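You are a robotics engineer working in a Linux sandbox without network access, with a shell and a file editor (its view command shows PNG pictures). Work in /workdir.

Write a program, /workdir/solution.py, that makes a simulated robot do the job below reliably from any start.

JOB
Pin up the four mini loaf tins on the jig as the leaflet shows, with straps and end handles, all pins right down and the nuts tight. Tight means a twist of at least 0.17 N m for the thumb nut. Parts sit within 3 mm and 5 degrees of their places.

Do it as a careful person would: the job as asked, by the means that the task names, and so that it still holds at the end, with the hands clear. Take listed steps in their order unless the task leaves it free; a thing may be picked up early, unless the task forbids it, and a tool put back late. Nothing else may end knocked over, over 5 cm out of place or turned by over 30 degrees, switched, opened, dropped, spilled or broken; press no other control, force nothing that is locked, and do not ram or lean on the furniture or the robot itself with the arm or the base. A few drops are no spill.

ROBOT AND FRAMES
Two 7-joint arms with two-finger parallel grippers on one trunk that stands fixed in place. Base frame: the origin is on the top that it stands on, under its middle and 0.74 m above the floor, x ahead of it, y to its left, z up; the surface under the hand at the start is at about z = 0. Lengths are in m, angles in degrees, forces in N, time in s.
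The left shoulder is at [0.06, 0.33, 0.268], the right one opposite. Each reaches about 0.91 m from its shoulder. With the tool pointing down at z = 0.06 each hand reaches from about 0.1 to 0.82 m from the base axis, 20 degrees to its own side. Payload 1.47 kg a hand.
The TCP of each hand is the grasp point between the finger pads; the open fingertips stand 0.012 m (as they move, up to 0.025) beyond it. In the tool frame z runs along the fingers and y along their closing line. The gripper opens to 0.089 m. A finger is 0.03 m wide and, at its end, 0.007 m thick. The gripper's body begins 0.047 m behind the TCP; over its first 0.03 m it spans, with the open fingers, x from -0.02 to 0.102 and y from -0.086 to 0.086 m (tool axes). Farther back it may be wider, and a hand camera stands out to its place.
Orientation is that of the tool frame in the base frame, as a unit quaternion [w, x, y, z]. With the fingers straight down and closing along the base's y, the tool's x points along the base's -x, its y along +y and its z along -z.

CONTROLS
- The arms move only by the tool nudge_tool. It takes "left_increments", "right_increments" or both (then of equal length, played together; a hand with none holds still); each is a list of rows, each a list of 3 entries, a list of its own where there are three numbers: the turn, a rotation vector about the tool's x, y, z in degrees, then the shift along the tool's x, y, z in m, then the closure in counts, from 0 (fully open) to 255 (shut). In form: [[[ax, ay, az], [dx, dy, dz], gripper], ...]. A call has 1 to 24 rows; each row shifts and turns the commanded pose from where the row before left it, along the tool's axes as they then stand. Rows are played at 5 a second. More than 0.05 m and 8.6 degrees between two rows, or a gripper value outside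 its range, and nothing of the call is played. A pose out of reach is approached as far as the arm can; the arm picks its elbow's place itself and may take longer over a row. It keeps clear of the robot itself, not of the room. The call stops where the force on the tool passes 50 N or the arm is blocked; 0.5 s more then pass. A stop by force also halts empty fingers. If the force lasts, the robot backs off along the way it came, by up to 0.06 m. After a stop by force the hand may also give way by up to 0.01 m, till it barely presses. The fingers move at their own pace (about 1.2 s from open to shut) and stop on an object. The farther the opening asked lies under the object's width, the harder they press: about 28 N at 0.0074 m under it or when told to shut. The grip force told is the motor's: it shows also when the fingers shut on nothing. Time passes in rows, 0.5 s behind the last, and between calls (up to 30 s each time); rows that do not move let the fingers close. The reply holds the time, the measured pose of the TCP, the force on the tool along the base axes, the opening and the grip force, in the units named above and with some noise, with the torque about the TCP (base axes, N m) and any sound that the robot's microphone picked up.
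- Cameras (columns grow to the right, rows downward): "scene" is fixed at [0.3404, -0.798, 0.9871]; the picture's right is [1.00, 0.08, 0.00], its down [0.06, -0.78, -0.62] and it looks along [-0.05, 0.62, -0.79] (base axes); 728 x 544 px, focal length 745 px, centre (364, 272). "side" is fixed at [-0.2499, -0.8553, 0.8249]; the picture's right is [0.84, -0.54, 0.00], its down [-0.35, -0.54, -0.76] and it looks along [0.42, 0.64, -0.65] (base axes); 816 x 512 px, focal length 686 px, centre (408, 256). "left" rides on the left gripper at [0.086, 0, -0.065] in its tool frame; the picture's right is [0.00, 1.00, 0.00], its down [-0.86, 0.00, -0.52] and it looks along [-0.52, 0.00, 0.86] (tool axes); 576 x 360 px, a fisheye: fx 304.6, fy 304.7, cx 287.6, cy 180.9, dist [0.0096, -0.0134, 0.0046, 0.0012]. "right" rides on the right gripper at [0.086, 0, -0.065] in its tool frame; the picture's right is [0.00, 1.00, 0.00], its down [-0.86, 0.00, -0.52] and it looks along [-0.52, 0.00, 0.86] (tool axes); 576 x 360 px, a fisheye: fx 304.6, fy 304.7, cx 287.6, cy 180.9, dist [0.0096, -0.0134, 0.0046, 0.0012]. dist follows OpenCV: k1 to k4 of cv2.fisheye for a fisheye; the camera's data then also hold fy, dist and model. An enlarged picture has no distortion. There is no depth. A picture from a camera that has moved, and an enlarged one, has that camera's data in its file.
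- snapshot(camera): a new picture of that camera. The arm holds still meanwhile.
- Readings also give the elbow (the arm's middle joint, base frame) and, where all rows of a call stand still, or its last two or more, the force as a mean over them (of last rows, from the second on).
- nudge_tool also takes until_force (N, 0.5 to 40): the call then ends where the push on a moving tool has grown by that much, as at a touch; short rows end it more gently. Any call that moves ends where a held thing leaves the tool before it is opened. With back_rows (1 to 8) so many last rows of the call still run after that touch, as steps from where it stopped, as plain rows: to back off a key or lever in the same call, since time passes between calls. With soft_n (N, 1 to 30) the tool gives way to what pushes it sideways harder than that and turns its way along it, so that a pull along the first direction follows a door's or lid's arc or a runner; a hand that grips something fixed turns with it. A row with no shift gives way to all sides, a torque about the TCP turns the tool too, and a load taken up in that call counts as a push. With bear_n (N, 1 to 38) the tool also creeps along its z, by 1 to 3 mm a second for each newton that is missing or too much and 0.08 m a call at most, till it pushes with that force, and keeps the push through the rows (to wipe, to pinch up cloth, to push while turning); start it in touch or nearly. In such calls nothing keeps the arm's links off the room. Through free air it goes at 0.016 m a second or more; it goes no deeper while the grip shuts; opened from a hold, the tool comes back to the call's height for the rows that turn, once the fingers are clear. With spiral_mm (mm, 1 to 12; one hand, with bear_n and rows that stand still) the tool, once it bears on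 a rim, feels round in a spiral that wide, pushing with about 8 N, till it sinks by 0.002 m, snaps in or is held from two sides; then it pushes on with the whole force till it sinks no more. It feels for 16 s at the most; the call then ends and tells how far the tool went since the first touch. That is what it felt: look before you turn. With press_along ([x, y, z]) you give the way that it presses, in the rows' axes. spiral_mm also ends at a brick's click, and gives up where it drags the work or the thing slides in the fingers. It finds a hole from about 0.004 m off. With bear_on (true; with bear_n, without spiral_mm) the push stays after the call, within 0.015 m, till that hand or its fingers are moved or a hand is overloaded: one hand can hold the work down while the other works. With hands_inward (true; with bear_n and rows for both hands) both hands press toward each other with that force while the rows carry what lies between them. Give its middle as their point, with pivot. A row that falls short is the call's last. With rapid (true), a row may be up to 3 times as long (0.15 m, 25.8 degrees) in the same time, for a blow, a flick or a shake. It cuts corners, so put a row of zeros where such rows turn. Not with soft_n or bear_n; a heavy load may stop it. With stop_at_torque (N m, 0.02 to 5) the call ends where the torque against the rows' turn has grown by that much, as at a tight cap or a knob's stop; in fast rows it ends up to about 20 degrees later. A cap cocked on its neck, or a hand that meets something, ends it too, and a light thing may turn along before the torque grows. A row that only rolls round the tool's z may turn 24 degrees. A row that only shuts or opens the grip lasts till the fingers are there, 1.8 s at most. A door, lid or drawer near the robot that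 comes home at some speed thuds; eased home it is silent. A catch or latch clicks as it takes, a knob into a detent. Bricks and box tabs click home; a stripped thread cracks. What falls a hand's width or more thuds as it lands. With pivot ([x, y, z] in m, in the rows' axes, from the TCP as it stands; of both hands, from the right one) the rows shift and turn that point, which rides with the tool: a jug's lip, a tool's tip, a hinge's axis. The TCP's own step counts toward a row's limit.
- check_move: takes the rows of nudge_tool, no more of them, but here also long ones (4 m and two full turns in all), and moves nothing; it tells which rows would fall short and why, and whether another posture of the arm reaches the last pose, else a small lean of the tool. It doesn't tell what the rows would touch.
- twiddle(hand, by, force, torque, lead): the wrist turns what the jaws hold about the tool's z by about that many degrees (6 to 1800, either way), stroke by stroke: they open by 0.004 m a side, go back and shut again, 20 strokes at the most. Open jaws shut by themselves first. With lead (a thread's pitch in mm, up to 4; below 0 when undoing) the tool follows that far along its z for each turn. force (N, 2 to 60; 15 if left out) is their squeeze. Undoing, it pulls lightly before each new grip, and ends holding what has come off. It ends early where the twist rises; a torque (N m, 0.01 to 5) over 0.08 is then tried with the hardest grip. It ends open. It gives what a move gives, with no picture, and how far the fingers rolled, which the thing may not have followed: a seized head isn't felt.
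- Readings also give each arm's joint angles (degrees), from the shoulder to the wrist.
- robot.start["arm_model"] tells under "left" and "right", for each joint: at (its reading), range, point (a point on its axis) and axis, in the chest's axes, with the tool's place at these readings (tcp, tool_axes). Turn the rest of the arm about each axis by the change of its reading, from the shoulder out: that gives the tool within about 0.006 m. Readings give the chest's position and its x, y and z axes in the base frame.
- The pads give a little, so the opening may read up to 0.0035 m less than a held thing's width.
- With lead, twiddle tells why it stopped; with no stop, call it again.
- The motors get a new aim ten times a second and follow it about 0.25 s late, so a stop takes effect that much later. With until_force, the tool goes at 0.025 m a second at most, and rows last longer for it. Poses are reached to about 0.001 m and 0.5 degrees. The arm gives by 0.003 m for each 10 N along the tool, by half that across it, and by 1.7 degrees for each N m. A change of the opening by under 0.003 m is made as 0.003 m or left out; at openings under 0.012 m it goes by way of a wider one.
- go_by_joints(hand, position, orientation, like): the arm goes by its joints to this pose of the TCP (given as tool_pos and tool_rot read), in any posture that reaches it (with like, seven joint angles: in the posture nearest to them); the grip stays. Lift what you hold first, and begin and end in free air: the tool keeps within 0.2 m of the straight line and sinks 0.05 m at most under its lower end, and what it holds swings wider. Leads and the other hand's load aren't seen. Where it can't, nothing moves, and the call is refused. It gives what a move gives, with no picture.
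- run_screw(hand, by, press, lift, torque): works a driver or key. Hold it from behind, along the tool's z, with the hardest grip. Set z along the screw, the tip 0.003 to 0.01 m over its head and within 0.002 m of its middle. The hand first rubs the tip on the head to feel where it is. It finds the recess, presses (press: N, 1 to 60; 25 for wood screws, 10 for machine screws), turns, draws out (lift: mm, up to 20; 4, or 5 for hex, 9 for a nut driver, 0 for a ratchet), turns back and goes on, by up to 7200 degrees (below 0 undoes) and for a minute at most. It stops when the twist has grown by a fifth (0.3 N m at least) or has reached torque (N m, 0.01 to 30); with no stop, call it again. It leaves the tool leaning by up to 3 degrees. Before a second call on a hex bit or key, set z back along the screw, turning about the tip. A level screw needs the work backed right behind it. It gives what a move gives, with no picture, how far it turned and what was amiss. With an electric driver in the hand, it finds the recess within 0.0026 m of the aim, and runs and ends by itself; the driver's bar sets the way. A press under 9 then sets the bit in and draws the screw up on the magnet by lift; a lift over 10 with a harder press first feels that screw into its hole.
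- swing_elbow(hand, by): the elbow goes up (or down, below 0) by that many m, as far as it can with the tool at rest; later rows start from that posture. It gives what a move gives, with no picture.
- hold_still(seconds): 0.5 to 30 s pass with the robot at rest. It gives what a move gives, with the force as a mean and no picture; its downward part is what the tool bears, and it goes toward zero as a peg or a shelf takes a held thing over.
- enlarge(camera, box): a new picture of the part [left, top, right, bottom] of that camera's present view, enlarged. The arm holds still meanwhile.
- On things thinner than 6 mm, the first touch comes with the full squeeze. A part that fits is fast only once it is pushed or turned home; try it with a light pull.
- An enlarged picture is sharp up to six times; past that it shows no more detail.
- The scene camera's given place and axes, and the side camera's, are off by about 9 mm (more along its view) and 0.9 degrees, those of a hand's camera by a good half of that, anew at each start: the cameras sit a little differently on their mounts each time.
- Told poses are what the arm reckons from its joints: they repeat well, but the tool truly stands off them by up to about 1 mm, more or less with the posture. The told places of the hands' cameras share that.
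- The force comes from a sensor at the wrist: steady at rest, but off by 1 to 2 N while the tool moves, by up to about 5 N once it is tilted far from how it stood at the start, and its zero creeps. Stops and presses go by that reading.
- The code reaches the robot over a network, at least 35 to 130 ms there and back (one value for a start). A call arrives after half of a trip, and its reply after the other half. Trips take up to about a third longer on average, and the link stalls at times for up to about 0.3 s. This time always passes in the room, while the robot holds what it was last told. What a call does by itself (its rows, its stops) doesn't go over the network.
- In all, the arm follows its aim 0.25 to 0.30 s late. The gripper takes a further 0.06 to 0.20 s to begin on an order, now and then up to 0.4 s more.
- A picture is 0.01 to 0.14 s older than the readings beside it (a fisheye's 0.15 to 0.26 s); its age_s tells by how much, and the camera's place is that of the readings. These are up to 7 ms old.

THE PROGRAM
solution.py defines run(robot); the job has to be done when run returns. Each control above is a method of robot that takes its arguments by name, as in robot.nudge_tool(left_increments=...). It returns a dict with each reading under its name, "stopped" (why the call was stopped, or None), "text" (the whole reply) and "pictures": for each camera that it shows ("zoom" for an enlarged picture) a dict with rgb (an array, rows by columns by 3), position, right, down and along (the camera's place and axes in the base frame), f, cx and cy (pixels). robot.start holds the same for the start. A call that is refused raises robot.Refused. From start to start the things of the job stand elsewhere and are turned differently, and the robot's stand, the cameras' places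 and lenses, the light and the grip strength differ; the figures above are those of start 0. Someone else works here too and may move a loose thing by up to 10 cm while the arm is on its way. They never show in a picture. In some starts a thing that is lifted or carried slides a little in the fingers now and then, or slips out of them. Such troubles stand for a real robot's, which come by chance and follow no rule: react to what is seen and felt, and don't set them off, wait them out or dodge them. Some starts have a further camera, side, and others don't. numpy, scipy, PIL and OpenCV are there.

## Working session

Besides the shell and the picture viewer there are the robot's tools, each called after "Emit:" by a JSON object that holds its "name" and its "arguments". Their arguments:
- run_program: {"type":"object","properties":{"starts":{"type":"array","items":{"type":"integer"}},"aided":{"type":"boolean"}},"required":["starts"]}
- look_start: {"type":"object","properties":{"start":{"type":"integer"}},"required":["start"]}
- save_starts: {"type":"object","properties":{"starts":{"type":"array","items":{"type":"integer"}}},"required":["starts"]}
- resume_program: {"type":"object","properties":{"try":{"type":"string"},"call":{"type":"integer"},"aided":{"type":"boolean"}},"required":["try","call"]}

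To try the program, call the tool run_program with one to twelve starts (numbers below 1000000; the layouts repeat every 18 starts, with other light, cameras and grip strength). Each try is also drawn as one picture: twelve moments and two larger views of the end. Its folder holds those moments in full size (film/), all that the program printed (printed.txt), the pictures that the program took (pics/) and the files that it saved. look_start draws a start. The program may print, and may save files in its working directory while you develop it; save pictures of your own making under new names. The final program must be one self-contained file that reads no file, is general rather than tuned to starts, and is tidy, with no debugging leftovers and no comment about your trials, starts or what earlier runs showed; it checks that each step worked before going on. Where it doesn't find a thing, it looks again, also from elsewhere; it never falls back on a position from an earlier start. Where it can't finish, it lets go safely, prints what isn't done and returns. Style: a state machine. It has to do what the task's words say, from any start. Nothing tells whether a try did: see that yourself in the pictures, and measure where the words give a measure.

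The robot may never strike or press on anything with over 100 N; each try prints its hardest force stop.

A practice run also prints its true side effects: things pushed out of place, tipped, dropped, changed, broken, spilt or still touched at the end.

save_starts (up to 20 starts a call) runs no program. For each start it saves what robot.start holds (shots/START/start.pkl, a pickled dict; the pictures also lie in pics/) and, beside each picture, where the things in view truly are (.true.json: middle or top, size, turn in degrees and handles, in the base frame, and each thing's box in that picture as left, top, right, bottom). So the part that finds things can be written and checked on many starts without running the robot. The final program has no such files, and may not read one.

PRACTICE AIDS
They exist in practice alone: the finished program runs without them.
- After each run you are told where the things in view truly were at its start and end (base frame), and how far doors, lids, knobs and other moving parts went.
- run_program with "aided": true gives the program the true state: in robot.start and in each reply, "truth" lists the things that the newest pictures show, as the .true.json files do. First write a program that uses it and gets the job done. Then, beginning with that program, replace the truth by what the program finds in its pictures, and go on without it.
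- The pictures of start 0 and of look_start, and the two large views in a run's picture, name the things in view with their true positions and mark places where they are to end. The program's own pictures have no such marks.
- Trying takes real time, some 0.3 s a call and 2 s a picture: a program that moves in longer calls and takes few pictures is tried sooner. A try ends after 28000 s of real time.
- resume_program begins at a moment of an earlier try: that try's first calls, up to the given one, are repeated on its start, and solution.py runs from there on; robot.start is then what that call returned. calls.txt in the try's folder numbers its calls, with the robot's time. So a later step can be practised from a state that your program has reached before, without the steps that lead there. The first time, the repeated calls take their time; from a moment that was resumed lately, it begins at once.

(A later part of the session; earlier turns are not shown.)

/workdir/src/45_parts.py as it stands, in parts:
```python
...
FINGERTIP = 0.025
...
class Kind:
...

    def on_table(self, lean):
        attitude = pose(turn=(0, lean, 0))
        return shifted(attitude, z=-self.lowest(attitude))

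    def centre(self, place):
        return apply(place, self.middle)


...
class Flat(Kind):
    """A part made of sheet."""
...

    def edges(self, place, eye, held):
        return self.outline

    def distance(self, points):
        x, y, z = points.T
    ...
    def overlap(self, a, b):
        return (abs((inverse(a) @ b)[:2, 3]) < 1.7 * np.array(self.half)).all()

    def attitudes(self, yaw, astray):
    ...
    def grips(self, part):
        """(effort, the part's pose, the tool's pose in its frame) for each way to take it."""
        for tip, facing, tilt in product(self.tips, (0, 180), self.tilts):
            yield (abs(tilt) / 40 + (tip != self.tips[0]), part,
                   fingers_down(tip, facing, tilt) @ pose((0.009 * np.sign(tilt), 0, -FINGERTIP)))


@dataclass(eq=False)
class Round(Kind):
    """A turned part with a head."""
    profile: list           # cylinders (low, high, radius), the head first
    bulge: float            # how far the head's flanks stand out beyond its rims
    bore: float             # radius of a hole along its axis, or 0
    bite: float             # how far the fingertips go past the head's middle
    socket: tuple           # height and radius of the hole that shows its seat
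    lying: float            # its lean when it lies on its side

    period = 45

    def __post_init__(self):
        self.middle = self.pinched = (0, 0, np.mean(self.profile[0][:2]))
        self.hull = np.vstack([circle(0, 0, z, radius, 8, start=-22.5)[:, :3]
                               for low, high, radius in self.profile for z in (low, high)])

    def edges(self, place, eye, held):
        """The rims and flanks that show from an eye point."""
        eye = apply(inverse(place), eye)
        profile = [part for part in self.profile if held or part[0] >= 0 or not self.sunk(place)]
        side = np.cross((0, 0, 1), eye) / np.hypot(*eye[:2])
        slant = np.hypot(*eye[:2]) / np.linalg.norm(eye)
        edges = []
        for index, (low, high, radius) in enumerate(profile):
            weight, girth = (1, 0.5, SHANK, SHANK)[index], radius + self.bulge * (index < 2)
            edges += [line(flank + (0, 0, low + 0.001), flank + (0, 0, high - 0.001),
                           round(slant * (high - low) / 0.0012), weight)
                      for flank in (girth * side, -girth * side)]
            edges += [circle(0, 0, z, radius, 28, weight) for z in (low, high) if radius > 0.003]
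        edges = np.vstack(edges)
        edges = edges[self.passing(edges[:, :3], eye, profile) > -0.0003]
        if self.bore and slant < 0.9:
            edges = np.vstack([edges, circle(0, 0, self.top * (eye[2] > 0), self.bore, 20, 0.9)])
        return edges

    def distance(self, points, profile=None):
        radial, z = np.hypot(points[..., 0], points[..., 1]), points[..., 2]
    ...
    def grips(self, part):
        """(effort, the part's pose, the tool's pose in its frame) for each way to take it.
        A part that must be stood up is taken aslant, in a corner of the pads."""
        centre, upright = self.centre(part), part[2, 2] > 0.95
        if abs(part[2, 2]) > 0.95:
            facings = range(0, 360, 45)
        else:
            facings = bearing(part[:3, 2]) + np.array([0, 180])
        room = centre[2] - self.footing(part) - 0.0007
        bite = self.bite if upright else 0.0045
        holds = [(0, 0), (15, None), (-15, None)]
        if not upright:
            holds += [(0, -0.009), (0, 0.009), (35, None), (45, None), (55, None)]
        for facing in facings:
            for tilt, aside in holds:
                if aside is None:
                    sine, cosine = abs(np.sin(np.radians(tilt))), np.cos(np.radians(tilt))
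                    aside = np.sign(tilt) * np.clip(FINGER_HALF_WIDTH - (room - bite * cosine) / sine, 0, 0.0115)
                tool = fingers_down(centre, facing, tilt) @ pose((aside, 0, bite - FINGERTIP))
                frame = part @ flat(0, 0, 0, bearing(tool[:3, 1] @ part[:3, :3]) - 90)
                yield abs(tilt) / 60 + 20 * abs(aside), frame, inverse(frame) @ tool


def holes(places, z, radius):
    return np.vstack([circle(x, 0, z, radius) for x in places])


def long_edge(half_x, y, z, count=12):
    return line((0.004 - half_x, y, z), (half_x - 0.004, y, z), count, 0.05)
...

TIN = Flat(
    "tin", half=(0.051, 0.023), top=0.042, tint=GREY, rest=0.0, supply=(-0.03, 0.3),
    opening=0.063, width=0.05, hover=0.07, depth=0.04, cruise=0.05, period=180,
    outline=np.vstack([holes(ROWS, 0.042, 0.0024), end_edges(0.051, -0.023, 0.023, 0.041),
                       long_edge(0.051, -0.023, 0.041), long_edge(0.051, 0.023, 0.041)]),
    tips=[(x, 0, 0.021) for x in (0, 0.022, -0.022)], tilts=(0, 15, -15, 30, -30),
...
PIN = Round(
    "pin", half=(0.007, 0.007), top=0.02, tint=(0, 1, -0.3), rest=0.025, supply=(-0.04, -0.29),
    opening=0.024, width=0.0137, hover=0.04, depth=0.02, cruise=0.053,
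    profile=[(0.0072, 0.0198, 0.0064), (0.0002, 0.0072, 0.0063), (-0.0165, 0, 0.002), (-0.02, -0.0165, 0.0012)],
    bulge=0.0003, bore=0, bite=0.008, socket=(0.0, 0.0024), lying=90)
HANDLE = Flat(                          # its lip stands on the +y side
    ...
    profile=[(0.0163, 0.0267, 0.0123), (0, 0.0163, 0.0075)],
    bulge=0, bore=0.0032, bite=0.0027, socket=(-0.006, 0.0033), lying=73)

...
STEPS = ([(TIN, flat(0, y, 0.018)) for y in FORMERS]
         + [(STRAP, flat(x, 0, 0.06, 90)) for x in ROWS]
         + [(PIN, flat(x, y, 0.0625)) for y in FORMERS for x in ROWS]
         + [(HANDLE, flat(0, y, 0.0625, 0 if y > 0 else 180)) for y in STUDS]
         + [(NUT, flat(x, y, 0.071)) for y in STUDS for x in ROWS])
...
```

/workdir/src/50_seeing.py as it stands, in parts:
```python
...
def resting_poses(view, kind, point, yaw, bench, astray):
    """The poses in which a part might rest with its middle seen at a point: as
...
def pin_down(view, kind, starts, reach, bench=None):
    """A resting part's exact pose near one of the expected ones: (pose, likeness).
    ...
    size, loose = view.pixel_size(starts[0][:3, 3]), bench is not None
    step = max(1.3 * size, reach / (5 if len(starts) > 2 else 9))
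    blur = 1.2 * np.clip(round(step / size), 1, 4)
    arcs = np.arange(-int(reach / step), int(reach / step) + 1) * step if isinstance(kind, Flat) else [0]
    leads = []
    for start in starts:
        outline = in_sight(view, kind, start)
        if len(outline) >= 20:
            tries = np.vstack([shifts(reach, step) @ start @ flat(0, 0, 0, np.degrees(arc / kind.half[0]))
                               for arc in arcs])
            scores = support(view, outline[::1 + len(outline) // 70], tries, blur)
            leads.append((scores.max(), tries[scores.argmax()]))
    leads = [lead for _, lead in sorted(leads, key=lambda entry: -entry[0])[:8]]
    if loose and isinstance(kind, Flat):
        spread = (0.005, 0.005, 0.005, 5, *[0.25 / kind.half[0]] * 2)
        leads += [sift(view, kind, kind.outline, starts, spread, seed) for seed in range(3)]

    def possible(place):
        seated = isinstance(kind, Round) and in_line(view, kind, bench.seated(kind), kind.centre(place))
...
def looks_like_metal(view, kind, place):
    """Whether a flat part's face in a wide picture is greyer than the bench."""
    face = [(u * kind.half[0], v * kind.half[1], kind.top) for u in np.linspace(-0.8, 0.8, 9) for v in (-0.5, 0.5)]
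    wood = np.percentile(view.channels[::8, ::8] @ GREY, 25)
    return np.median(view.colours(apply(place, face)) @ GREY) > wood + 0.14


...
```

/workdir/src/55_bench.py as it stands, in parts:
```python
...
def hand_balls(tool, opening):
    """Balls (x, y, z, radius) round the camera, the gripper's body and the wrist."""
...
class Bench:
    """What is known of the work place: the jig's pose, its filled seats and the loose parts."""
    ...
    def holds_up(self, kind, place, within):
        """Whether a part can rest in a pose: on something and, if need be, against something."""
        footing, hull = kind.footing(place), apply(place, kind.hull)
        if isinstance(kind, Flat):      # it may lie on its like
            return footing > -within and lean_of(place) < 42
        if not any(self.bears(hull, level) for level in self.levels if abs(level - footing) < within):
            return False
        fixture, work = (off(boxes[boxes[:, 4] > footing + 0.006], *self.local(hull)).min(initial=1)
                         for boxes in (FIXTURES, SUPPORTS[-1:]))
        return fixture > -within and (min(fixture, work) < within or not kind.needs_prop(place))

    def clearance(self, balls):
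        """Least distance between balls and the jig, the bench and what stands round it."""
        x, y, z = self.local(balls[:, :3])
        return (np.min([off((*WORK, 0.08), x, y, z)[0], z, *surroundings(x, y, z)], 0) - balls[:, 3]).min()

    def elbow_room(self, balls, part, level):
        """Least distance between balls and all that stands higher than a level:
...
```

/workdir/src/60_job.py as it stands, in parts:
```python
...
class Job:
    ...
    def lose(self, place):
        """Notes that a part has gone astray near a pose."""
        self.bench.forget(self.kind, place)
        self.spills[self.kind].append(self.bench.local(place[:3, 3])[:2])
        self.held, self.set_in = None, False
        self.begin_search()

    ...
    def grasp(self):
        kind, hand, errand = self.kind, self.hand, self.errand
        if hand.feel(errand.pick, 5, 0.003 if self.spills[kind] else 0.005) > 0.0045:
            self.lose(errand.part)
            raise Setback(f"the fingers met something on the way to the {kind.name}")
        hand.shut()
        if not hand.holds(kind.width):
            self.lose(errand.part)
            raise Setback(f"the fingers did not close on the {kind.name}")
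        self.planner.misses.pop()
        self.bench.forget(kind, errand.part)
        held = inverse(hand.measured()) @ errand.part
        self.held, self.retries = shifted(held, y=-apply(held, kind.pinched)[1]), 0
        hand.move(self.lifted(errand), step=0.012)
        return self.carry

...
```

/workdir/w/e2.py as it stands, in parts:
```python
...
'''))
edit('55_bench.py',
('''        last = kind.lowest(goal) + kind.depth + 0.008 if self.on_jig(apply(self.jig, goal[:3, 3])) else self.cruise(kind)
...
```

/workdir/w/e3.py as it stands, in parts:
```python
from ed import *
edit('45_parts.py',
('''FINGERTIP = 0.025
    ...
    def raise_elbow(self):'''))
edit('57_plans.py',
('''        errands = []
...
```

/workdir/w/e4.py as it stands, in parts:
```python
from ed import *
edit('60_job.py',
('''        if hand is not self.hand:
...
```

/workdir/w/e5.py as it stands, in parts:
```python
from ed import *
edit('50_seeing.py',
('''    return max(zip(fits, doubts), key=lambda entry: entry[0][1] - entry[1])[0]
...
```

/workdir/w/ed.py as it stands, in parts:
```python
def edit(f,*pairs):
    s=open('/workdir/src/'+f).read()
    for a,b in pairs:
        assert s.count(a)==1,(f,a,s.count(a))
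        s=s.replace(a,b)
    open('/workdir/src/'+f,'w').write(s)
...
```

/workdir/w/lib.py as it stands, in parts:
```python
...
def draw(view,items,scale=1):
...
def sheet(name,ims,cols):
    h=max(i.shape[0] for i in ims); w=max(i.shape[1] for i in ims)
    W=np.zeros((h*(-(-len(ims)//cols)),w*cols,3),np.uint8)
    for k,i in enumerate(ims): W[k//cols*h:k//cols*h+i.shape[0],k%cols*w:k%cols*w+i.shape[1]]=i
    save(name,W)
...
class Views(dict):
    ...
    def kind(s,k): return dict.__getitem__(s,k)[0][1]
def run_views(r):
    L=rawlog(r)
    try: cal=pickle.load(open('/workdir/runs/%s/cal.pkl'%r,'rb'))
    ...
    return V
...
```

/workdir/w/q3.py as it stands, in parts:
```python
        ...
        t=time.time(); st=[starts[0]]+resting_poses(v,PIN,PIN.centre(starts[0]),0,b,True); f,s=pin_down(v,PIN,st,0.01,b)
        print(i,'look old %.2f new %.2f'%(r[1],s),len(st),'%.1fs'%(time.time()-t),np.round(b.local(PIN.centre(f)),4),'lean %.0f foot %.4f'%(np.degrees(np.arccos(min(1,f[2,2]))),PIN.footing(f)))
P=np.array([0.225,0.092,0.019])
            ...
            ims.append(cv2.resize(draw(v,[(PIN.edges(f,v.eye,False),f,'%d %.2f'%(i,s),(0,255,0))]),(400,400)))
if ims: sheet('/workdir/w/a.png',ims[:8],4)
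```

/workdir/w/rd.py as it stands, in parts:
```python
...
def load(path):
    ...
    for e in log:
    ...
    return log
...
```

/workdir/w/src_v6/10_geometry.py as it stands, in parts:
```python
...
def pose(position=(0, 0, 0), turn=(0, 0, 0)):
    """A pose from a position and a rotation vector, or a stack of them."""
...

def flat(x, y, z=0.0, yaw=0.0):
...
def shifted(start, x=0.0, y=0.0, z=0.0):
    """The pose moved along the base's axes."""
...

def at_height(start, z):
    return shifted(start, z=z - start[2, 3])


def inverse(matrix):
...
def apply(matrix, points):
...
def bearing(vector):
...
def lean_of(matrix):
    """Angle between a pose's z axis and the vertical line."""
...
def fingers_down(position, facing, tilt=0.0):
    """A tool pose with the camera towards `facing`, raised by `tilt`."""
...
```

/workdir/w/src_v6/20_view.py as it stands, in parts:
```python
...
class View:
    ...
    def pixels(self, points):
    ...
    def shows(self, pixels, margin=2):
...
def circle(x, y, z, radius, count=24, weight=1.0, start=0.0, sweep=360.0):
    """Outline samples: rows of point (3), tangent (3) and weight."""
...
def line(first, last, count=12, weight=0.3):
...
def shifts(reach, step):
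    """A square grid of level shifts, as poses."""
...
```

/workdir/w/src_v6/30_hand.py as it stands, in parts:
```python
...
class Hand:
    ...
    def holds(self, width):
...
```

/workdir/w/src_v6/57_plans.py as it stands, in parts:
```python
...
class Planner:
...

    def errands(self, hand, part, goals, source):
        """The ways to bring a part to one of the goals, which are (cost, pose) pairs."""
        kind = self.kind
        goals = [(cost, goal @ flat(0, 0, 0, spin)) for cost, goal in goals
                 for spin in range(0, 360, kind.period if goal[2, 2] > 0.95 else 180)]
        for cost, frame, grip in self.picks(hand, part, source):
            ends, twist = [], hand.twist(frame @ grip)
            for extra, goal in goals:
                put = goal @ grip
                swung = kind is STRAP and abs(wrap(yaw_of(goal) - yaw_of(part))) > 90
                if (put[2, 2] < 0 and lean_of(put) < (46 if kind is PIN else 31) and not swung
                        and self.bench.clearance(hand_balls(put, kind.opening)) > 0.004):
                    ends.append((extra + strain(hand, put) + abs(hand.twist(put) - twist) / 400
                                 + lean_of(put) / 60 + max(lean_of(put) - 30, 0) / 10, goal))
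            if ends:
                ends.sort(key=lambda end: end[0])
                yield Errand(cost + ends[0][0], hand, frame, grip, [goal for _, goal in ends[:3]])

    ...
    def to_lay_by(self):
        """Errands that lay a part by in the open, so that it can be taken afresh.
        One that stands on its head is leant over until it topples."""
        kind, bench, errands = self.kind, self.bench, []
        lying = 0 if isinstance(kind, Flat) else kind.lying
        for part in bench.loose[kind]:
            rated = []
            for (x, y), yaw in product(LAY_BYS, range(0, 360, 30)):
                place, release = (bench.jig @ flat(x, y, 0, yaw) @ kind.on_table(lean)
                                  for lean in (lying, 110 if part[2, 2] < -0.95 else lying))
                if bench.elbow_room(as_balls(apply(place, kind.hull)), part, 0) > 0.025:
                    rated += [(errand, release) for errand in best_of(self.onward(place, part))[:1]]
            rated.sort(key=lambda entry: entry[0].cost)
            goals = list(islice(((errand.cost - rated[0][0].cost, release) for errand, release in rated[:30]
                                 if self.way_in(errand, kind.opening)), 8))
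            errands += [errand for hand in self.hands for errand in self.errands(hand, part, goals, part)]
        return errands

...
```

```bash
cd /workdir && cat w/lib.py; ls runs/025_start150/pics | grep left.png | head -30; ls w/*.py | tr '\n' ' '; cat w/q11.py
```

```text
import glob,pickle,sys
for f in sorted(glob.glob('/workdir/src/*.py')): exec(compile(open(f).read(),f,'exec'),globals())
sys.path.insert(0,'/workdir/w')
from rd import load,save
np.set_printoptions(precision=4,suppress=True,linewidth=200)
def toolview(pic,reading,side,mount):
    axes=np.eye(4); axes[:3,:3]=np.stack([pic['right'],pic['down'],pic['along']],-1)
    return View(pic,pose(reading[side+'_tool_pos'],turn_of(axes@inverse(CAMERA_MOUNT))),mount,reading[side+"_width"])
def frames(log):
    reading=log[0][2]
    for i,(n,k,d,_) in enumerate(log):
        if 'left_tool_pos' in d: reading=d
        if n in('snapshot','enlarge') and k['camera'] in('left','right'):
            yield i,n,k['camera'],list(d['pictures'].values())[0],reading,d.get('truth')
def draw(view,items,scale=1):
    im=cv2.resize(view.lens['rgb'],None,fx=scale,fy=scale,interpolation=cv2.INTER_CUBIC)
    for outline,place,text,col in items:
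        px=(view.pixels(apply(place,outline[:,:3]))+0.5)*scale-0.5
        for p in px:
            if np.all(np.abs(p)<5000): cv2.circle(im,tuple(int(round(v*16)) for v in p),14,col,-1,cv2.LINE_AA,4)
        c=px.mean(0)
        if text and np.all(np.abs(c)<5000): cv2.putText(im,text,tuple(int(v) for v in c),0,0.45,col,1,cv2.LINE_AA)
    return im
def sheet(name,ims,cols):
    h=max(i.shape[0] for i in ims); w=max(i.shape[1] for i in ims)
    W=np.zeros((h*(-(-len(ims)//cols)),w*cols,3),np.uint8)
    for k,i in enumerate(ims): W[k//cols*h:k//cols*h+i.shape[0],k%cols*w:k%cols*w+i.shape[1]]=i
    save(name,W)
def rawlog(r): return pickle.load(open('/workdir/runs/%s/log.pkl'%r,'rb'))
class Views(dict):
    def __getitem__(s,k):
        f,cal=dict.__getitem__(s,k); pic=dict(f[3]); pic['rgb']=cv2.imdecode(pic['rgb'],1)
        return (toolview(pic,f[4],f[2],cal[f[2]][0]),cal[f[2]][1],f[5],f[4][f[2]+'_width'],f[1])
    def kind(s,k): return dict.__getitem__(s,k)[0][1]
def run_views(r):
    L=rawlog(r)
    try: cal=pickle.load(open('/workdir/runs/%s/cal.pkl'%r,'rb'))
    except Exception: cal={s:(CAMERA_MOUNT,None) for s in('left','right')}
    V=Views({f[0]:(f,cal) for f in frames(L)}); V.log=L
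    return V
def ortho(view,jig,x0,x1,y0,y1,z,res=0.0005):
    y,x=np.meshgrid(np.arange(y1,y0,-res),np.arange(x1,x0,-res))
    px=view.pixels(apply(jig,np.stack([x,y,0*x+z],-1))).astype(np.float32)
    im=cv2.remap(view.lens['rgb'],px,None,cv2.INTER_CUBIC); im=np.clip(255*(im/255.)**0.7,0,255).astype(np.uint8)
    for g in np.arange(np.ceil(x0/.02)*.02,x1,.02):
        r=int(round((x1-g)/res)); im[r:r+1,::4]=(0,255,255); cv2.putText(im,'%d'%round(g*1000),(0,r),0,.35,(255,255,0))
    for g in np.arange(np.ceil(y0/.02)*.02,y1,.02):
        c=int(round((y1-g)/res)); im[::4,c:c+1]=(0,255,255); cv2.putText(im,'%d'%round(g*1000),(c,10),0,.35,(255,255,0))
    cv2.putText(im,'z=%g eye %s'%(z,np.round(apply(inverse(jig),view.eye),2)),(30,im.shape[0]-5),0,.45,(255,255,255))
    return im
def desc(bench,kind,p): return '(%.3f %.3f z%.0f l%.0f y%.0f)'%(*apply(inverse(bench.jig),kind.centre(p))[:2],1000*kind.footing(p),np.degrees(np.arccos(np.clip(p[2,2],-1,1))),yaw_of(p) if abs(p[2,2])>.8 else bearing(-p[:3,2]))
def replay_closer(V,k):
    ks=[]; j=k+1
    while j in V and V.kind(j)=='enlarge': ks.append(j); j+=1
    views=[V[j][0] for j in ks]; wide=V[k][0]
    def closer(place,reach):
        def offc(v): 
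            h,w=v.channels.shape[:2]; return np.abs((v.pixels(place[:3,3])-(w/2,h/2))/(w,h)).max()
        best=min(views,key=offc,default=None)
        return best if best is not None and offc(best)<0.3 else wide
    return closer
def astray_searches(run):
    import re
    out=[]; n=0; V=run_views(run); snaps=[k for k in V if V.kind(k)=='snapshot']
    for l in open('/workdir/runs/%s/out.txt'%run):
        m=re.search(r'======== (\d+) ',l)
        if m: n=int(m.group(1))
        m=re.match(r'\s+#(\d+) spot(.*)',l)
        if m:
            k=max(s for s in snaps if s<=int(m.group(1)))
            if k<int(m.group(1)): out.append((k,n,m.group(2).strip()))
    return V,out
000_left.png
008_left.png
034_left.png
045_left.png
086_left.png
165_left.png
204_left.png
221_left.png
234_left.png
256_left.png
265_left.png
271_left.png
288_left.png
303_left.png
315_left.png
334_left.png
343_left.png
359_left.png
387_left.png
411_left.png
441_left.png
461_left.png
478_left.png
491_left.png
509_left.png
522_left.png
548_left.png
564_left.png
574_left.png
593_left.png
w/ba.py w/base.py w/d1.py w/d2.py w/d3.py w/d4.py w/d5.py w/d6.py w/devtail.py w/drop.py w/e1.py w/e2.py w/e3.py w/e4.py w/e5.py w/ed.py w/exp.py w/last_dev.py w/lay.py w/lib.py w/logrobot.py w/mkdata.py w/mont.py w/probe.py w/probe2.py w/probe3.py w/q1.py w/q10.py w/q11.py w/q12.py w/q13.py w/q14.py w/q15.py w/q16.py w/q2.py w/q3.py w/q4.py w/q5.py w/q6.py w/q7.py w/q8.py w/q9.py w/rd.py w/rows.py w/t1.py w/t10.py w/t11.py w/t12.py w/t13.py w/t14.py w/t15.py w/t16.py w/t17.py w/t18.py w/t19.py w/t2.py w/t20.py w/t21.py w/t22.py w/t23.py w/t24.py w/t25.py w/t26.py w/t27.py w/t3.py w/t4.py w/t5.py w/t6.py w/t7.py w/t8.py w/t9.py w/tm.py w/tw.py w/txt.py from lib import *
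import time
from multiprocessing import Pool
def one(run):
    V,S=astray_searches(run); out=[]
    for k,n,old in S:
        kind=STEPS[n][0]
        if kind.name not in sys.argv[1]: continue
        view,jig=V[k][:2]; b=Bench(); b.jig=jig; b.filled=STEPS[:n]; t=time.time()
        r=spot(view,kind,b,replay_closer(V,k))
        f=lambda s:' '.join(x for x in s.replace(') (',')|(').split('|') if 'z25 l0' not in x and 'z4 l0' not in x)
        out.append('%s #%d n%d %.0fs  %s\n         old %s'%(run,k,n,time.time()-t,f(' '.join(desc(b,kind,p) for p in r)),f(old)))
    return out
with Pool(2) as P:
    for o in P.imap(one,sys.argv[2:]): print('\n'.join(o))
```

```bash
cd /workdir/w && cat > r1.py <<'E'
from lib import *
V=run_views('025_start150')
T=np.array([0.205,0.535,0.025]); ims=[]
for k in sorted(V):
    if k<130: continue
    v=V[k][0]
    px=v.pixels(T)
    if v.shows(px,30) and ((T-v.eye)@v.camera[:3,2])>0:
        im=v.lens['rgb'].copy(); cv2.circle(im,tuple(int(x) for x in px),3,(255,0,0),-1); cv2.putText(im,'%d %s'%(k,V.kind(k)),(5,20),0,.6,(255,255,0),2)
        print(k,V.kind(k),im.shape,np.round(v.eye,3))
        s=400/im.shape[0]; ims.append(cv2.resize(im,None,fx=s,fy=s))
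sheet('/workdir/w/a.png',ims[:9],3)
E
python3 r1.py
```

```text
139 snapshot (360, 576, 3) [0.239 0.618 0.324]
140 enlarge (576, 576, 3) [0.239 0.618 0.324]
151 enlarge (576, 576, 3) [0.239 0.618 0.324]
174 snapshot (360, 576, 3) [0.24  0.618 0.324]
175 enlarge (576, 576, 3) [0.24  0.618 0.324]
186 enlarge (576, 576, 3) [0.24  0.618 0.324]
190 snapshot (360, 576, 3) [0.489 0.604 0.35 ]
191 enlarge (576, 576, 3) [0.489 0.604 0.35 ]
198 enlarge (576, 576, 3) [0.489 0.604 0.35 ]
199 enlarge (576, 576, 3) [0.489 0.604 0.35 ]
202 snapshot (360, 576, 3) [0.478 0.614 0.325]
203 enlarge (576, 576, 3) [0.478 0.614 0.325]
205 enlarge (576, 576, 3) [0.478 0.614 0.325]
218 enlarge (576, 576, 3) [0.478 0.614 0.325]
222 snapshot (360, 576, 3) [0.216 0.57  0.324]
223 enlarge (576, 576, 3) [0.216 0.57  0.324]
226 enlarge (576, 576, 3) [0.216 0.57  0.324]
230 snapshot (360, 576, 3) [0.206 0.657 0.351]
231 enlarge (576, 576, 3) [0.206 0.657 0.351]
232 enlarge (576, 576, 3) [0.206 0.657 0.351]
236 snapshot (360, 576, 3) [0.434 0.666 0.324]
237 enlarge (576, 576, 3) [0.434 0.666 0.324]
241 enlarge (576, 576, 3) [0.434 0.666 0.324]
249 enlarge (576, 576, 3) [0.434 0.666 0.324]
252 snapshot (360, 576, 3) [0.257 0.117 0.324]
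253 enlarge (576, 576, 3) [0.258 0.117 0.324]
259 enlarge (576, 576, 3) [0.258 0.117 0.324]
261 enlarge (576, 576, 3) [0.258 0.117 0.324]
267 enlarge (576, 576, 3) [0.482 0.712 0.35 ]
274 enlarge (576, 576, 3) [0.482 0.712 0.35 ]
280 enlarge (576, 576, 3) [0.498 0.241 0.351]
281 enlarge (576, 576, 3) [0.498 0.241 0.351]
295 snapshot (360, 576, 3) [ 0.24  -0.068  0.324]
369 snapshot (360, 576, 3) [0.11  0.483 0.351]
370 enlarge (576, 576, 3) [0.11  0.483 0.351]
383 enlarge (576, 576, 3) [0.11  0.483 0.351]
397 snapshot (360, 576, 3) [0.54  0.204 0.324]
400 enlarge (576, 576, 3) [0.54  0.204 0.324]
416 snapshot (360, 576, 3) [0.241 0.619 0.324]
417 enlarge (576, 576, 3) [0.241 0.618 0.324]
429 enlarge (576, 576, 3) [0.241 0.618 0.324]
433 snapshot (360, 576, 3) [0.489 0.604 0.351]
434 enlarge (576, 576, 3) [0.489 0.604 0.351]
439 enlarge (576, 576, 3) [0.489 0.604 0.351]
442 enlarge (576, 576, 3) [0.489 0.604 0.351]
448 enlarge (576, 576, 3) [0.497 0.241 0.351]
449 enlarge (576, 576, 3) [0.497 0.241 0.351]
463 snapshot (360, 576, 3) [0.258 0.117 0.324]
464 enlarge (576, 576, 3) [0.258 0.117 0.324]
468 enlarge (576, 576, 3) [0.258 0.117 0.324]
471 enlarge (576, 576, 3) [0.258 0.117 0.324]
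516 snapshot (360, 576, 3) [0.218 0.569 0.325]
517 enlarge (576, 576, 3) [0.218 0.569 0.325]
521 enlarge (576, 576, 3) [0.218 0.569 0.325]
525 snapshot (360, 576, 3) [0.434 0.667 0.324]
526 enlarge (576, 576, 3) [0.434 0.667 0.324]
531 enlarge (576, 576, 3) [0.434 0.667 0.324]
540 enlarge (576, 576, 3) [0.434 0.667 0.324]
544 snapshot (360, 576, 3) [ 0.238 -0.069  0.324]
556 enlarge (576, 576, 3) [0.483 0.712 0.351]
562 enlarge (576, 576, 3) [0.483 0.712 0.351]
587 snapshot (360, 576, 3) [0.206 0.657 0.351]
588 enlarge (576, 576, 3) [0.206 0.657 0.351]
589 enlarge (576, 576, 3) [0.206 0.657 0.351]
605 snapshot (360, 576, 3) [0.108 0.483 0.351]
606 enlarge (576, 576, 3) [0.108 0.483 0.351]
646 snapshot (360, 576, 3) [0.541 0.205 0.324]
649 enlarge (576, 576, 3) [0.541 0.205 0.324]
667 snapshot (360, 576, 3) [0.24  0.618 0.324]
668 enlarge (576, 576, 3) [0.24  0.618 0.324]
678 enlarge (576, 576, 3) [0.24  0.618 0.324]
686 enlarge (576, 576, 3) [0.499 0.241 0.352]
687 enlarge (576, 576, 3) [0.499 0.241 0.352]
727 snapshot (360, 576, 3) [0.258 0.116 0.324]
728 enlarge (576, 576, 3) [0.258 0.116 0.324]
733 enlarge (576, 576, 3) [0.258 0.116 0.324]
734 enlarge (576, 576, 3) [0.258 0.116 0.324]
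736 enlarge (576, 576, 3) [0.258 0.116 0.324]
758 snapshot (360, 576, 3) [ 0.24  -0.069  0.324]
```

View /workdir/w/a.png

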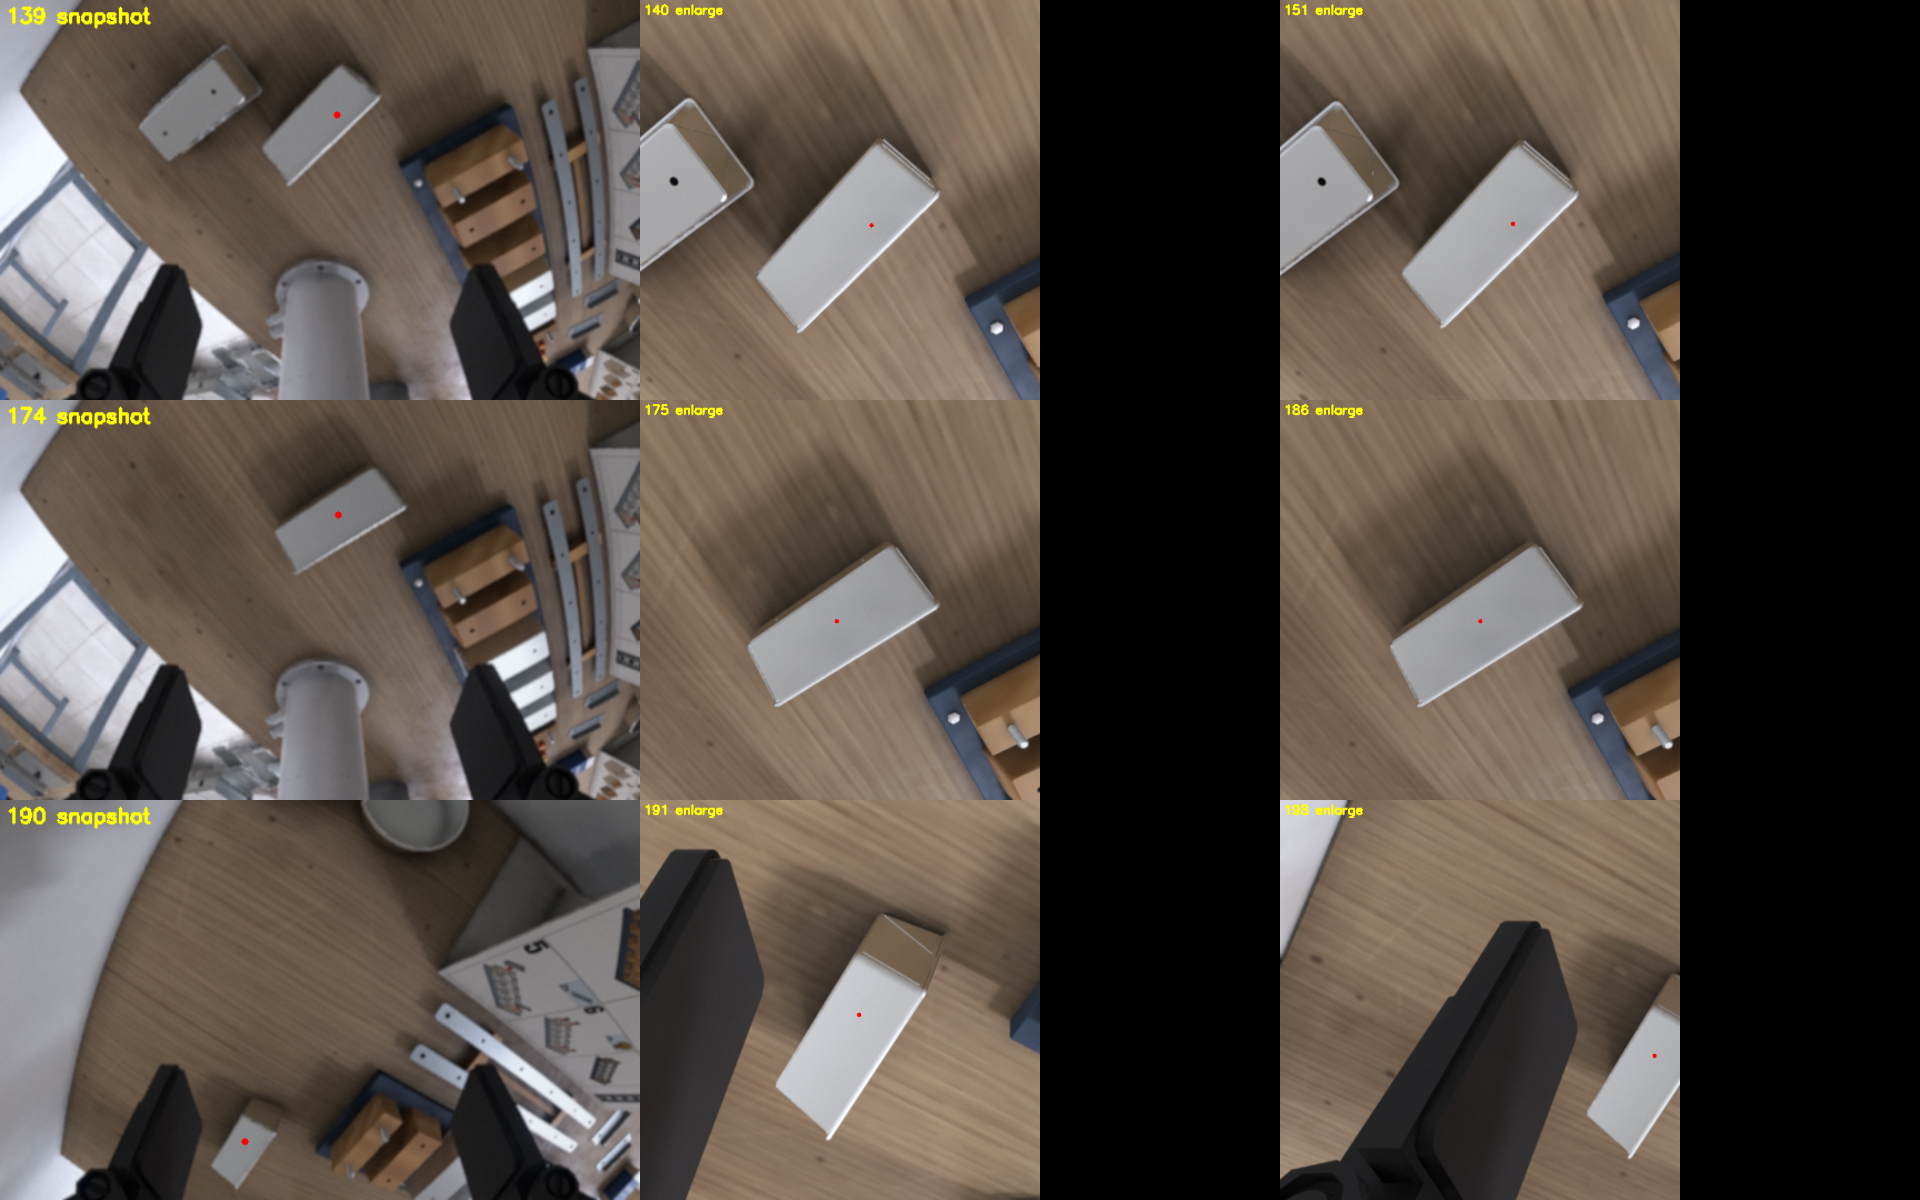

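```bash
cd /workdir && f=$(ls shots/*/pics/*scene*.true.json 2>/dev/null | head -1); echo $f; python3 - <<E
import json
d=json.load(open("$f"))
d=d if isinstance(d,list) else d.get('things',d)
print([o for o in d if 'tin' in o['name']][:1])
E
cd w && cat > r2.py <<'E'
from lib import *
V=run_views('025_start150')
ims=[]
for k in (175,191,203,223,231,237,370,434):
    v=V[k][0]; im=v.lens['rgb'].copy(); im=np.clip(255*(im/255.)**0.8,0,255).astype(np.uint8); cv2.putText(im,str(k),(5,20),0,.6,(255,255,0),2); ims.append(im)
sheet('/workdir/w/a.png',ims,4)
E
python3 r2.py
```

```text
shots/0/pics/000_scene.true.json
[{'name': 'mini loaf tin', 'centre': [0.055, 0.139, 0.021], 'size': [0.056, 0.112, 0.042], 'yaw': -73.0, 'tilt': 0, 'foot_top_z': [0.0, 0.042], 'box': [206, 158, 272, 199]}]
```

View /workdir/w/a.png

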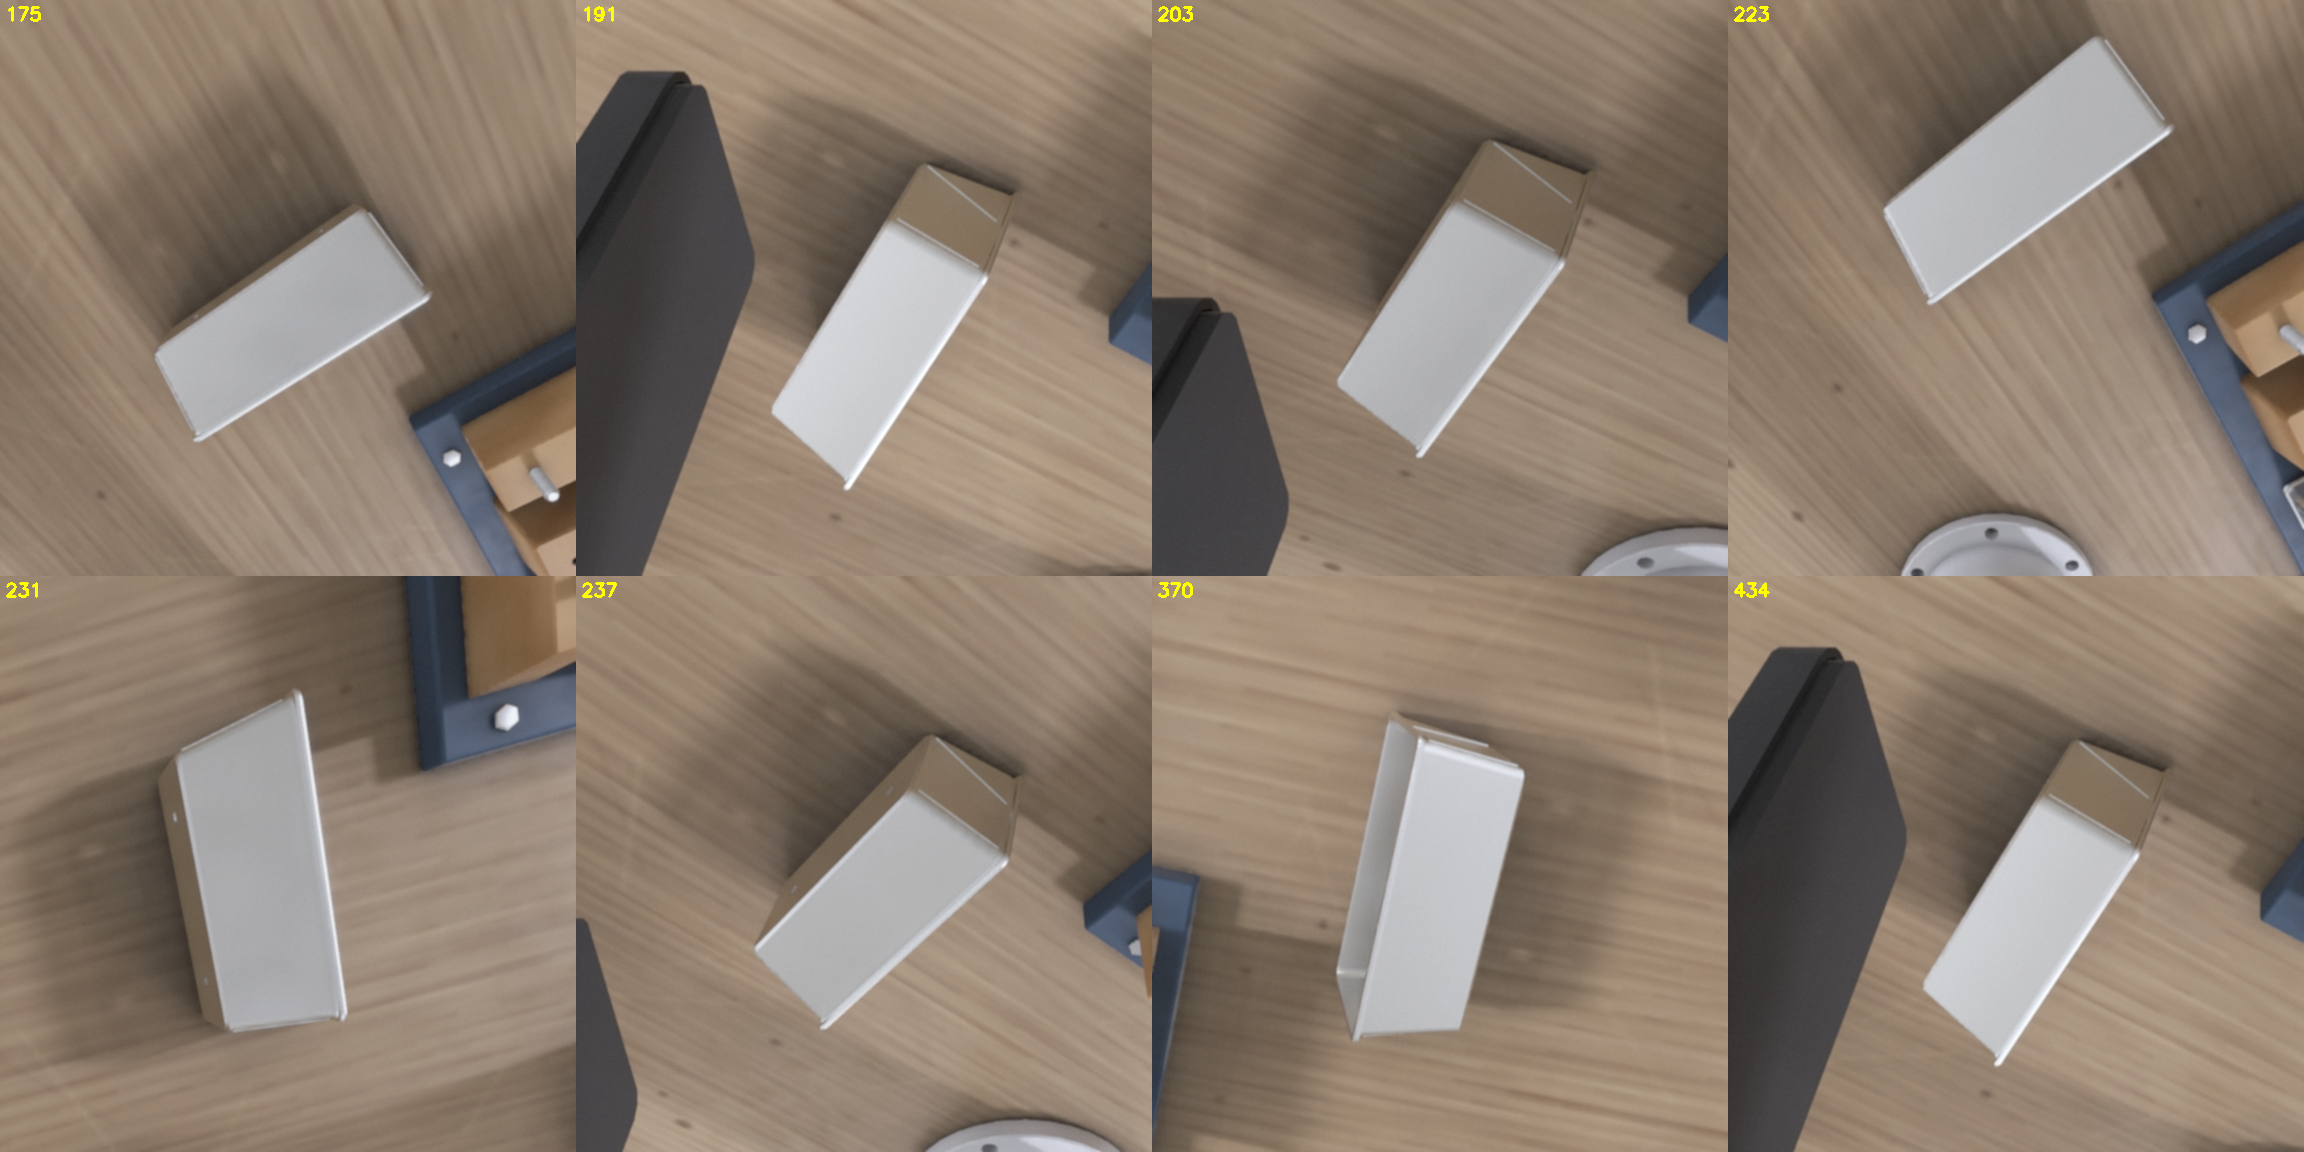

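```bash
cd /workdir/w && python3 - <<'E'
from ed import *
edit('45_parts.py',
("""    def on_table(self, lean):
        attitude = pose(turn=(0, lean, 0))
        return shifted(attitude, z=-self.lowest(attitude))

    def centre(self, place):
        return apply(place, self.middle)
""","""    def on_table(self, roll, pitch):
        attitude = pose(turn=(roll, pitch, 0))
        return shifted(attitude, z=-self.lowest(attitude))

    def centre(self, place):
        return apply(place, self.middle)

    def span(self, place):
        \"\"\"The opening of the fingers that hold it in a pose.\"\"\"
        return self.width
"""),
("""    def edges(self, place, eye, held):
        return self.outline

""","""    most_lean = 60          # of the fingers that set it down

    def edges(self, place, eye, held):
        return self.outline

    def face(self, place):
        \"\"\"The pose of the face that is up.\"\"\"
        return place @ pose(self.middle)

    def centre(self, place):
        return self.face(place)[:3, 3]

    def steady(self, place):
        return lean_of(place) < 42

"""),
("""        return (abs((inverse(a) @ b)[:2, 3]) < 1.7 * np.array(self.half)).all()
""","""        return (abs(apply(inverse(self.face(a)), self.centre(b))[:2]) < 1.7 * np.array(self.half)).all()
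"""),
("""                   fingers_down(tip, facing, tilt) @ pose((0.009 * np.sign(tilt), 0, -FINGERTIP)))

""","""                   fingers_down(tip, facing, tilt) @ pose((0.009 * np.sign(tilt), 0, -FINGERTIP)))

    def laid_by(self, part):
        \"\"\"How it comes to rest on the bench, and how it is let go for that.\"\"\"
        return pose(), pose()


class Tin(Flat):
    \"\"\"A loaf tin, which may also have tipped onto one of its flared sides; its +y is then up.\"\"\"

    corners = np.array([(u * x, v * y, z) for u, v in product((-1, 1), repeat=2)
                        for x, y, z in ((0.056, 0.028, 0), (0.051, 0.023, 0.042))])
    side_outline = np.vstack([*(line((u * 0.054, 0.026, 0.005), (u * 0.051, 0.023, 0.037), 10, 1) for u in (-1, 1)),
                              line((-0.05, 0.027, 0), (0.05, 0.027, 0), 20, 0.5),
                              line((-0.046, 0.0225, 0.0415), (0.046, 0.0225, 0.0415), 20, 0.4)])

    @staticmethod
    def tipped(place):
        return place[2, 1] > 0.9

    def lowest(self, place):
        return apply(place, self.corners)[:, 2].min()

    def highest(self, place):
        return apply(place, self.corners)[:, 2].max()

    def span(self, place):
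        return self.top if self.tipped(place) else self.width

    def edges(self, place, eye, held):
        return self.side_outline if self.tipped(place) else self.outline

    def face(self, place):
        return place @ pose((0, 0.025, 0.021), (-90, 0, 0)) if self.tipped(place) else super().face(place)

    def steady(self, place):
        return self.tipped(place) or super().steady(place)

    def distance(self, points):
        return np.maximum(super().distance(points), -points[:, 2])

    def attitudes(self, yaw, astray):
        return super().attitudes(yaw, astray) + [flat(0, 0, 0, yaw + turn) @ pose(turn=(96.8, 0, 0))
                                                 for turn in (0, 180) * astray]

    def spread(self, place, loose):
        return super().spread(place, loose)[[0, 2, 1, 3, 5, 4] if self.tipped(place) else slice(None)]

    def grips(self, part):
        \"\"\"A tipped tin is taken between its rim and its bottom.\"\"\"
        turn = pose((0, -0.01, 0.021), (-90, 0, 0)) if self.tipped(part) else pose()
        return ((effort, part, turn @ grip) for effort, _, grip in super().grips(part))

    def laid_by(self, part):
        \"\"\"A tipped tin is rolled on the edge of its rim until it topples back.\"\"\"
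        return pose(), self.on_table(35 * self.tipped(part), 0)

"""),
("""    lying: float            # its lean when it lies on its side

""","""    lying: float            # its lean when it lies on its side
    most_lean: float        # of the fingers that set it down

"""),
("""                yield abs(tilt) / 60 + 20 * abs(aside), frame, inverse(frame) @ tool

""","""                yield abs(tilt) / 60 + 20 * abs(aside), frame, inverse(frame) @ tool

    def laid_by(self, part):
        \"\"\"How it comes to rest on the bench, and how it is let go for that:
        one that stands on its head is leant over until it topples.\"\"\"
        return self.on_table(0, self.lying), self.on_table(0, 110 if part[2, 2] < -0.95 else self.lying)

"""),
("TIN = Flat(","TIN = Tin("),
("socket=(0.0, 0.0024), lying=90)","socket=(0.0, 0.0024), lying=90, most_lean=46)"),
("socket=(-0.006, 0.0033), lying=73)","socket=(-0.006, 0.0033), lying=73, most_lean=31)"),
)
edit('10_geometry.py',
("""def at_height(start, z):""","""def turned(start, angle):
    \"\"\"The pose turned about the vertical line through it.\"\"\"
    return flat(*start[:3, 3], angle) @ shifted(start, *-start[:3, 3])


def at_height(start, z):"""))
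edit('50_seeing.py',
("""            tries = np.vstack([shifts(reach, step) @ start @ flat(0, 0, 0, np.degrees(arc / kind.half[0]))
                               for arc in arcs])
""","""            tries = np.vstack([shifts(reach, step) @ turned(start, np.degrees(arc / kind.half[0])) for arc in arcs])
"""),
("""    face = [(u * kind.half[0], v * kind.half[1], kind.top) for u in np.linspace(-0.8, 0.8, 9) for v in (-0.5, 0.5)]
""","""    points = [(u * kind.half[0], v * kind.half[1], 0) for u in np.linspace(-0.8, 0.8, 9) for v in (-0.5, 0.5)]
"""),
("apply(place, face)","apply(kind.face(place), points)"))
edit('55_bench.py',
("footing > -within and lean_of(place) < 42","footing > -within and kind.steady(place)"))
edit('57_plans.py',
("""                if (put[2, 2] < 0 and lean_of(put) < (46 if kind is PIN else 31) and not swung
                        and self.bench.clearance(hand_balls(put, kind.opening)) > 0.004):
""","""                if put[2, 2] < 0 and lean_of(put) < kind.most_lean and not swung and self.room_for(put, source):
"""),
("""    def errands(self, hand, part, goals, source):
""","""    def room_for(self, put, source):
        \"\"\"Whether the hand fits where it sets a part down; one that leans far comes near the loose parts.\"\"\"
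        body = hand_balls(put, self.kind.opening)
        return (self.bench.clearance(body) > 0.004
                and (lean_of(put) < 46 or self.bench.elbow_room(body, source, 0) > 0.01))

    def errands(self, hand, part, goals, source):
"""),
("""        \"\"\"Errands that lay a part by in the open, so that it can be taken afresh.
        One that stands on its head is leant over until it topples.\"\"\"
        kind, bench, errands = self.kind, self.bench, []
        lying = 0 if isinstance(kind, Flat) else kind.lying
""","""        \"\"\"Errands that lay a part by in the open, so that it can be taken afresh.\"\"\"
        kind, bench, errands = self.kind, self.bench, []
"""),
("""                place, release = (bench.jig @ flat(x, y, 0, yaw) @ kind.on_table(lean)
                                  for lean in (lying, 110 if part[2, 2] < -0.95 else lying))
""","""                place, release = (bench.jig @ flat(x, y, 0, yaw) @ attitude for attitude in kind.laid_by(part))
"""))
edit('60_job.py',
("""        if not hand.holds(kind.width):
            self.lose(errand.part)""","""        if not hand.holds(kind.span(errand.part)):
            self.lose(errand.part)"""))
E
cat > r3.py <<'E'
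from lib import *
import time
V=run_views('025_start150'); ims=[]
for k in (140,175,191,203,223,231,237,370):
    view,jig=V[k][:2]; b=Bench(); b.jig=jig; b.filled=STEPS[:3]
    c=np.array([0.205,0.535,0.05]) if k>140 else None
    if c is None: continue
    t=time.time()
    starts=resting_poses(view,TIN,c,1,b,True)
    p,s=pin_down(view,TIN,starts,0.008,b)
    print(k,len(starts),'%.2f %.1fs'%(s,time.time()-t),apply(p,(0,0,.021)),'foot %.4f'%TIN.lowest(p),'lean %.1f'%np.degrees(np.arccos(p[2,2])),'yaw %.1f'%bearing(p[:3,0]))
    ims.append(draw(view,[(TIN.edges(p,view.eye,False),p,'%.2f'%s,(255,0,0))]))
sheet('/workdir/w/a.png',ims,4)
E
python3 r3.py
```

```text
175 13 0.81 1.0s [0.204  0.5356 0.0282] foot 0.0015 lean 99.1 yaw -178.0
191 13 0.85 1.0s [0.2053 0.5347 0.0254] foot 0.0000 lean 96.8 yaw -179.4
203 13 0.71 1.1s [0.2049 0.5335 0.0253] foot -0.0000 lean 96.8 yaw -178.5
223 13 0.91 1.0s [0.2032 0.5357 0.0253] foot -0.0002 lean 96.8 yaw -178.3
231 13 0.78 1.0s [0.2062 0.5357 0.0287] foot 0.0022 lean 99.5 yaw -178.1
237 13 0.72 1.1s [0.2064 0.5338 0.0253] foot -0.0001 lean 96.8 yaw 179.8
370 13 0.86 1.1s [0.2023 0.5372 0.0253] foot -0.0002 lean 96.8 yaw -178.4
```

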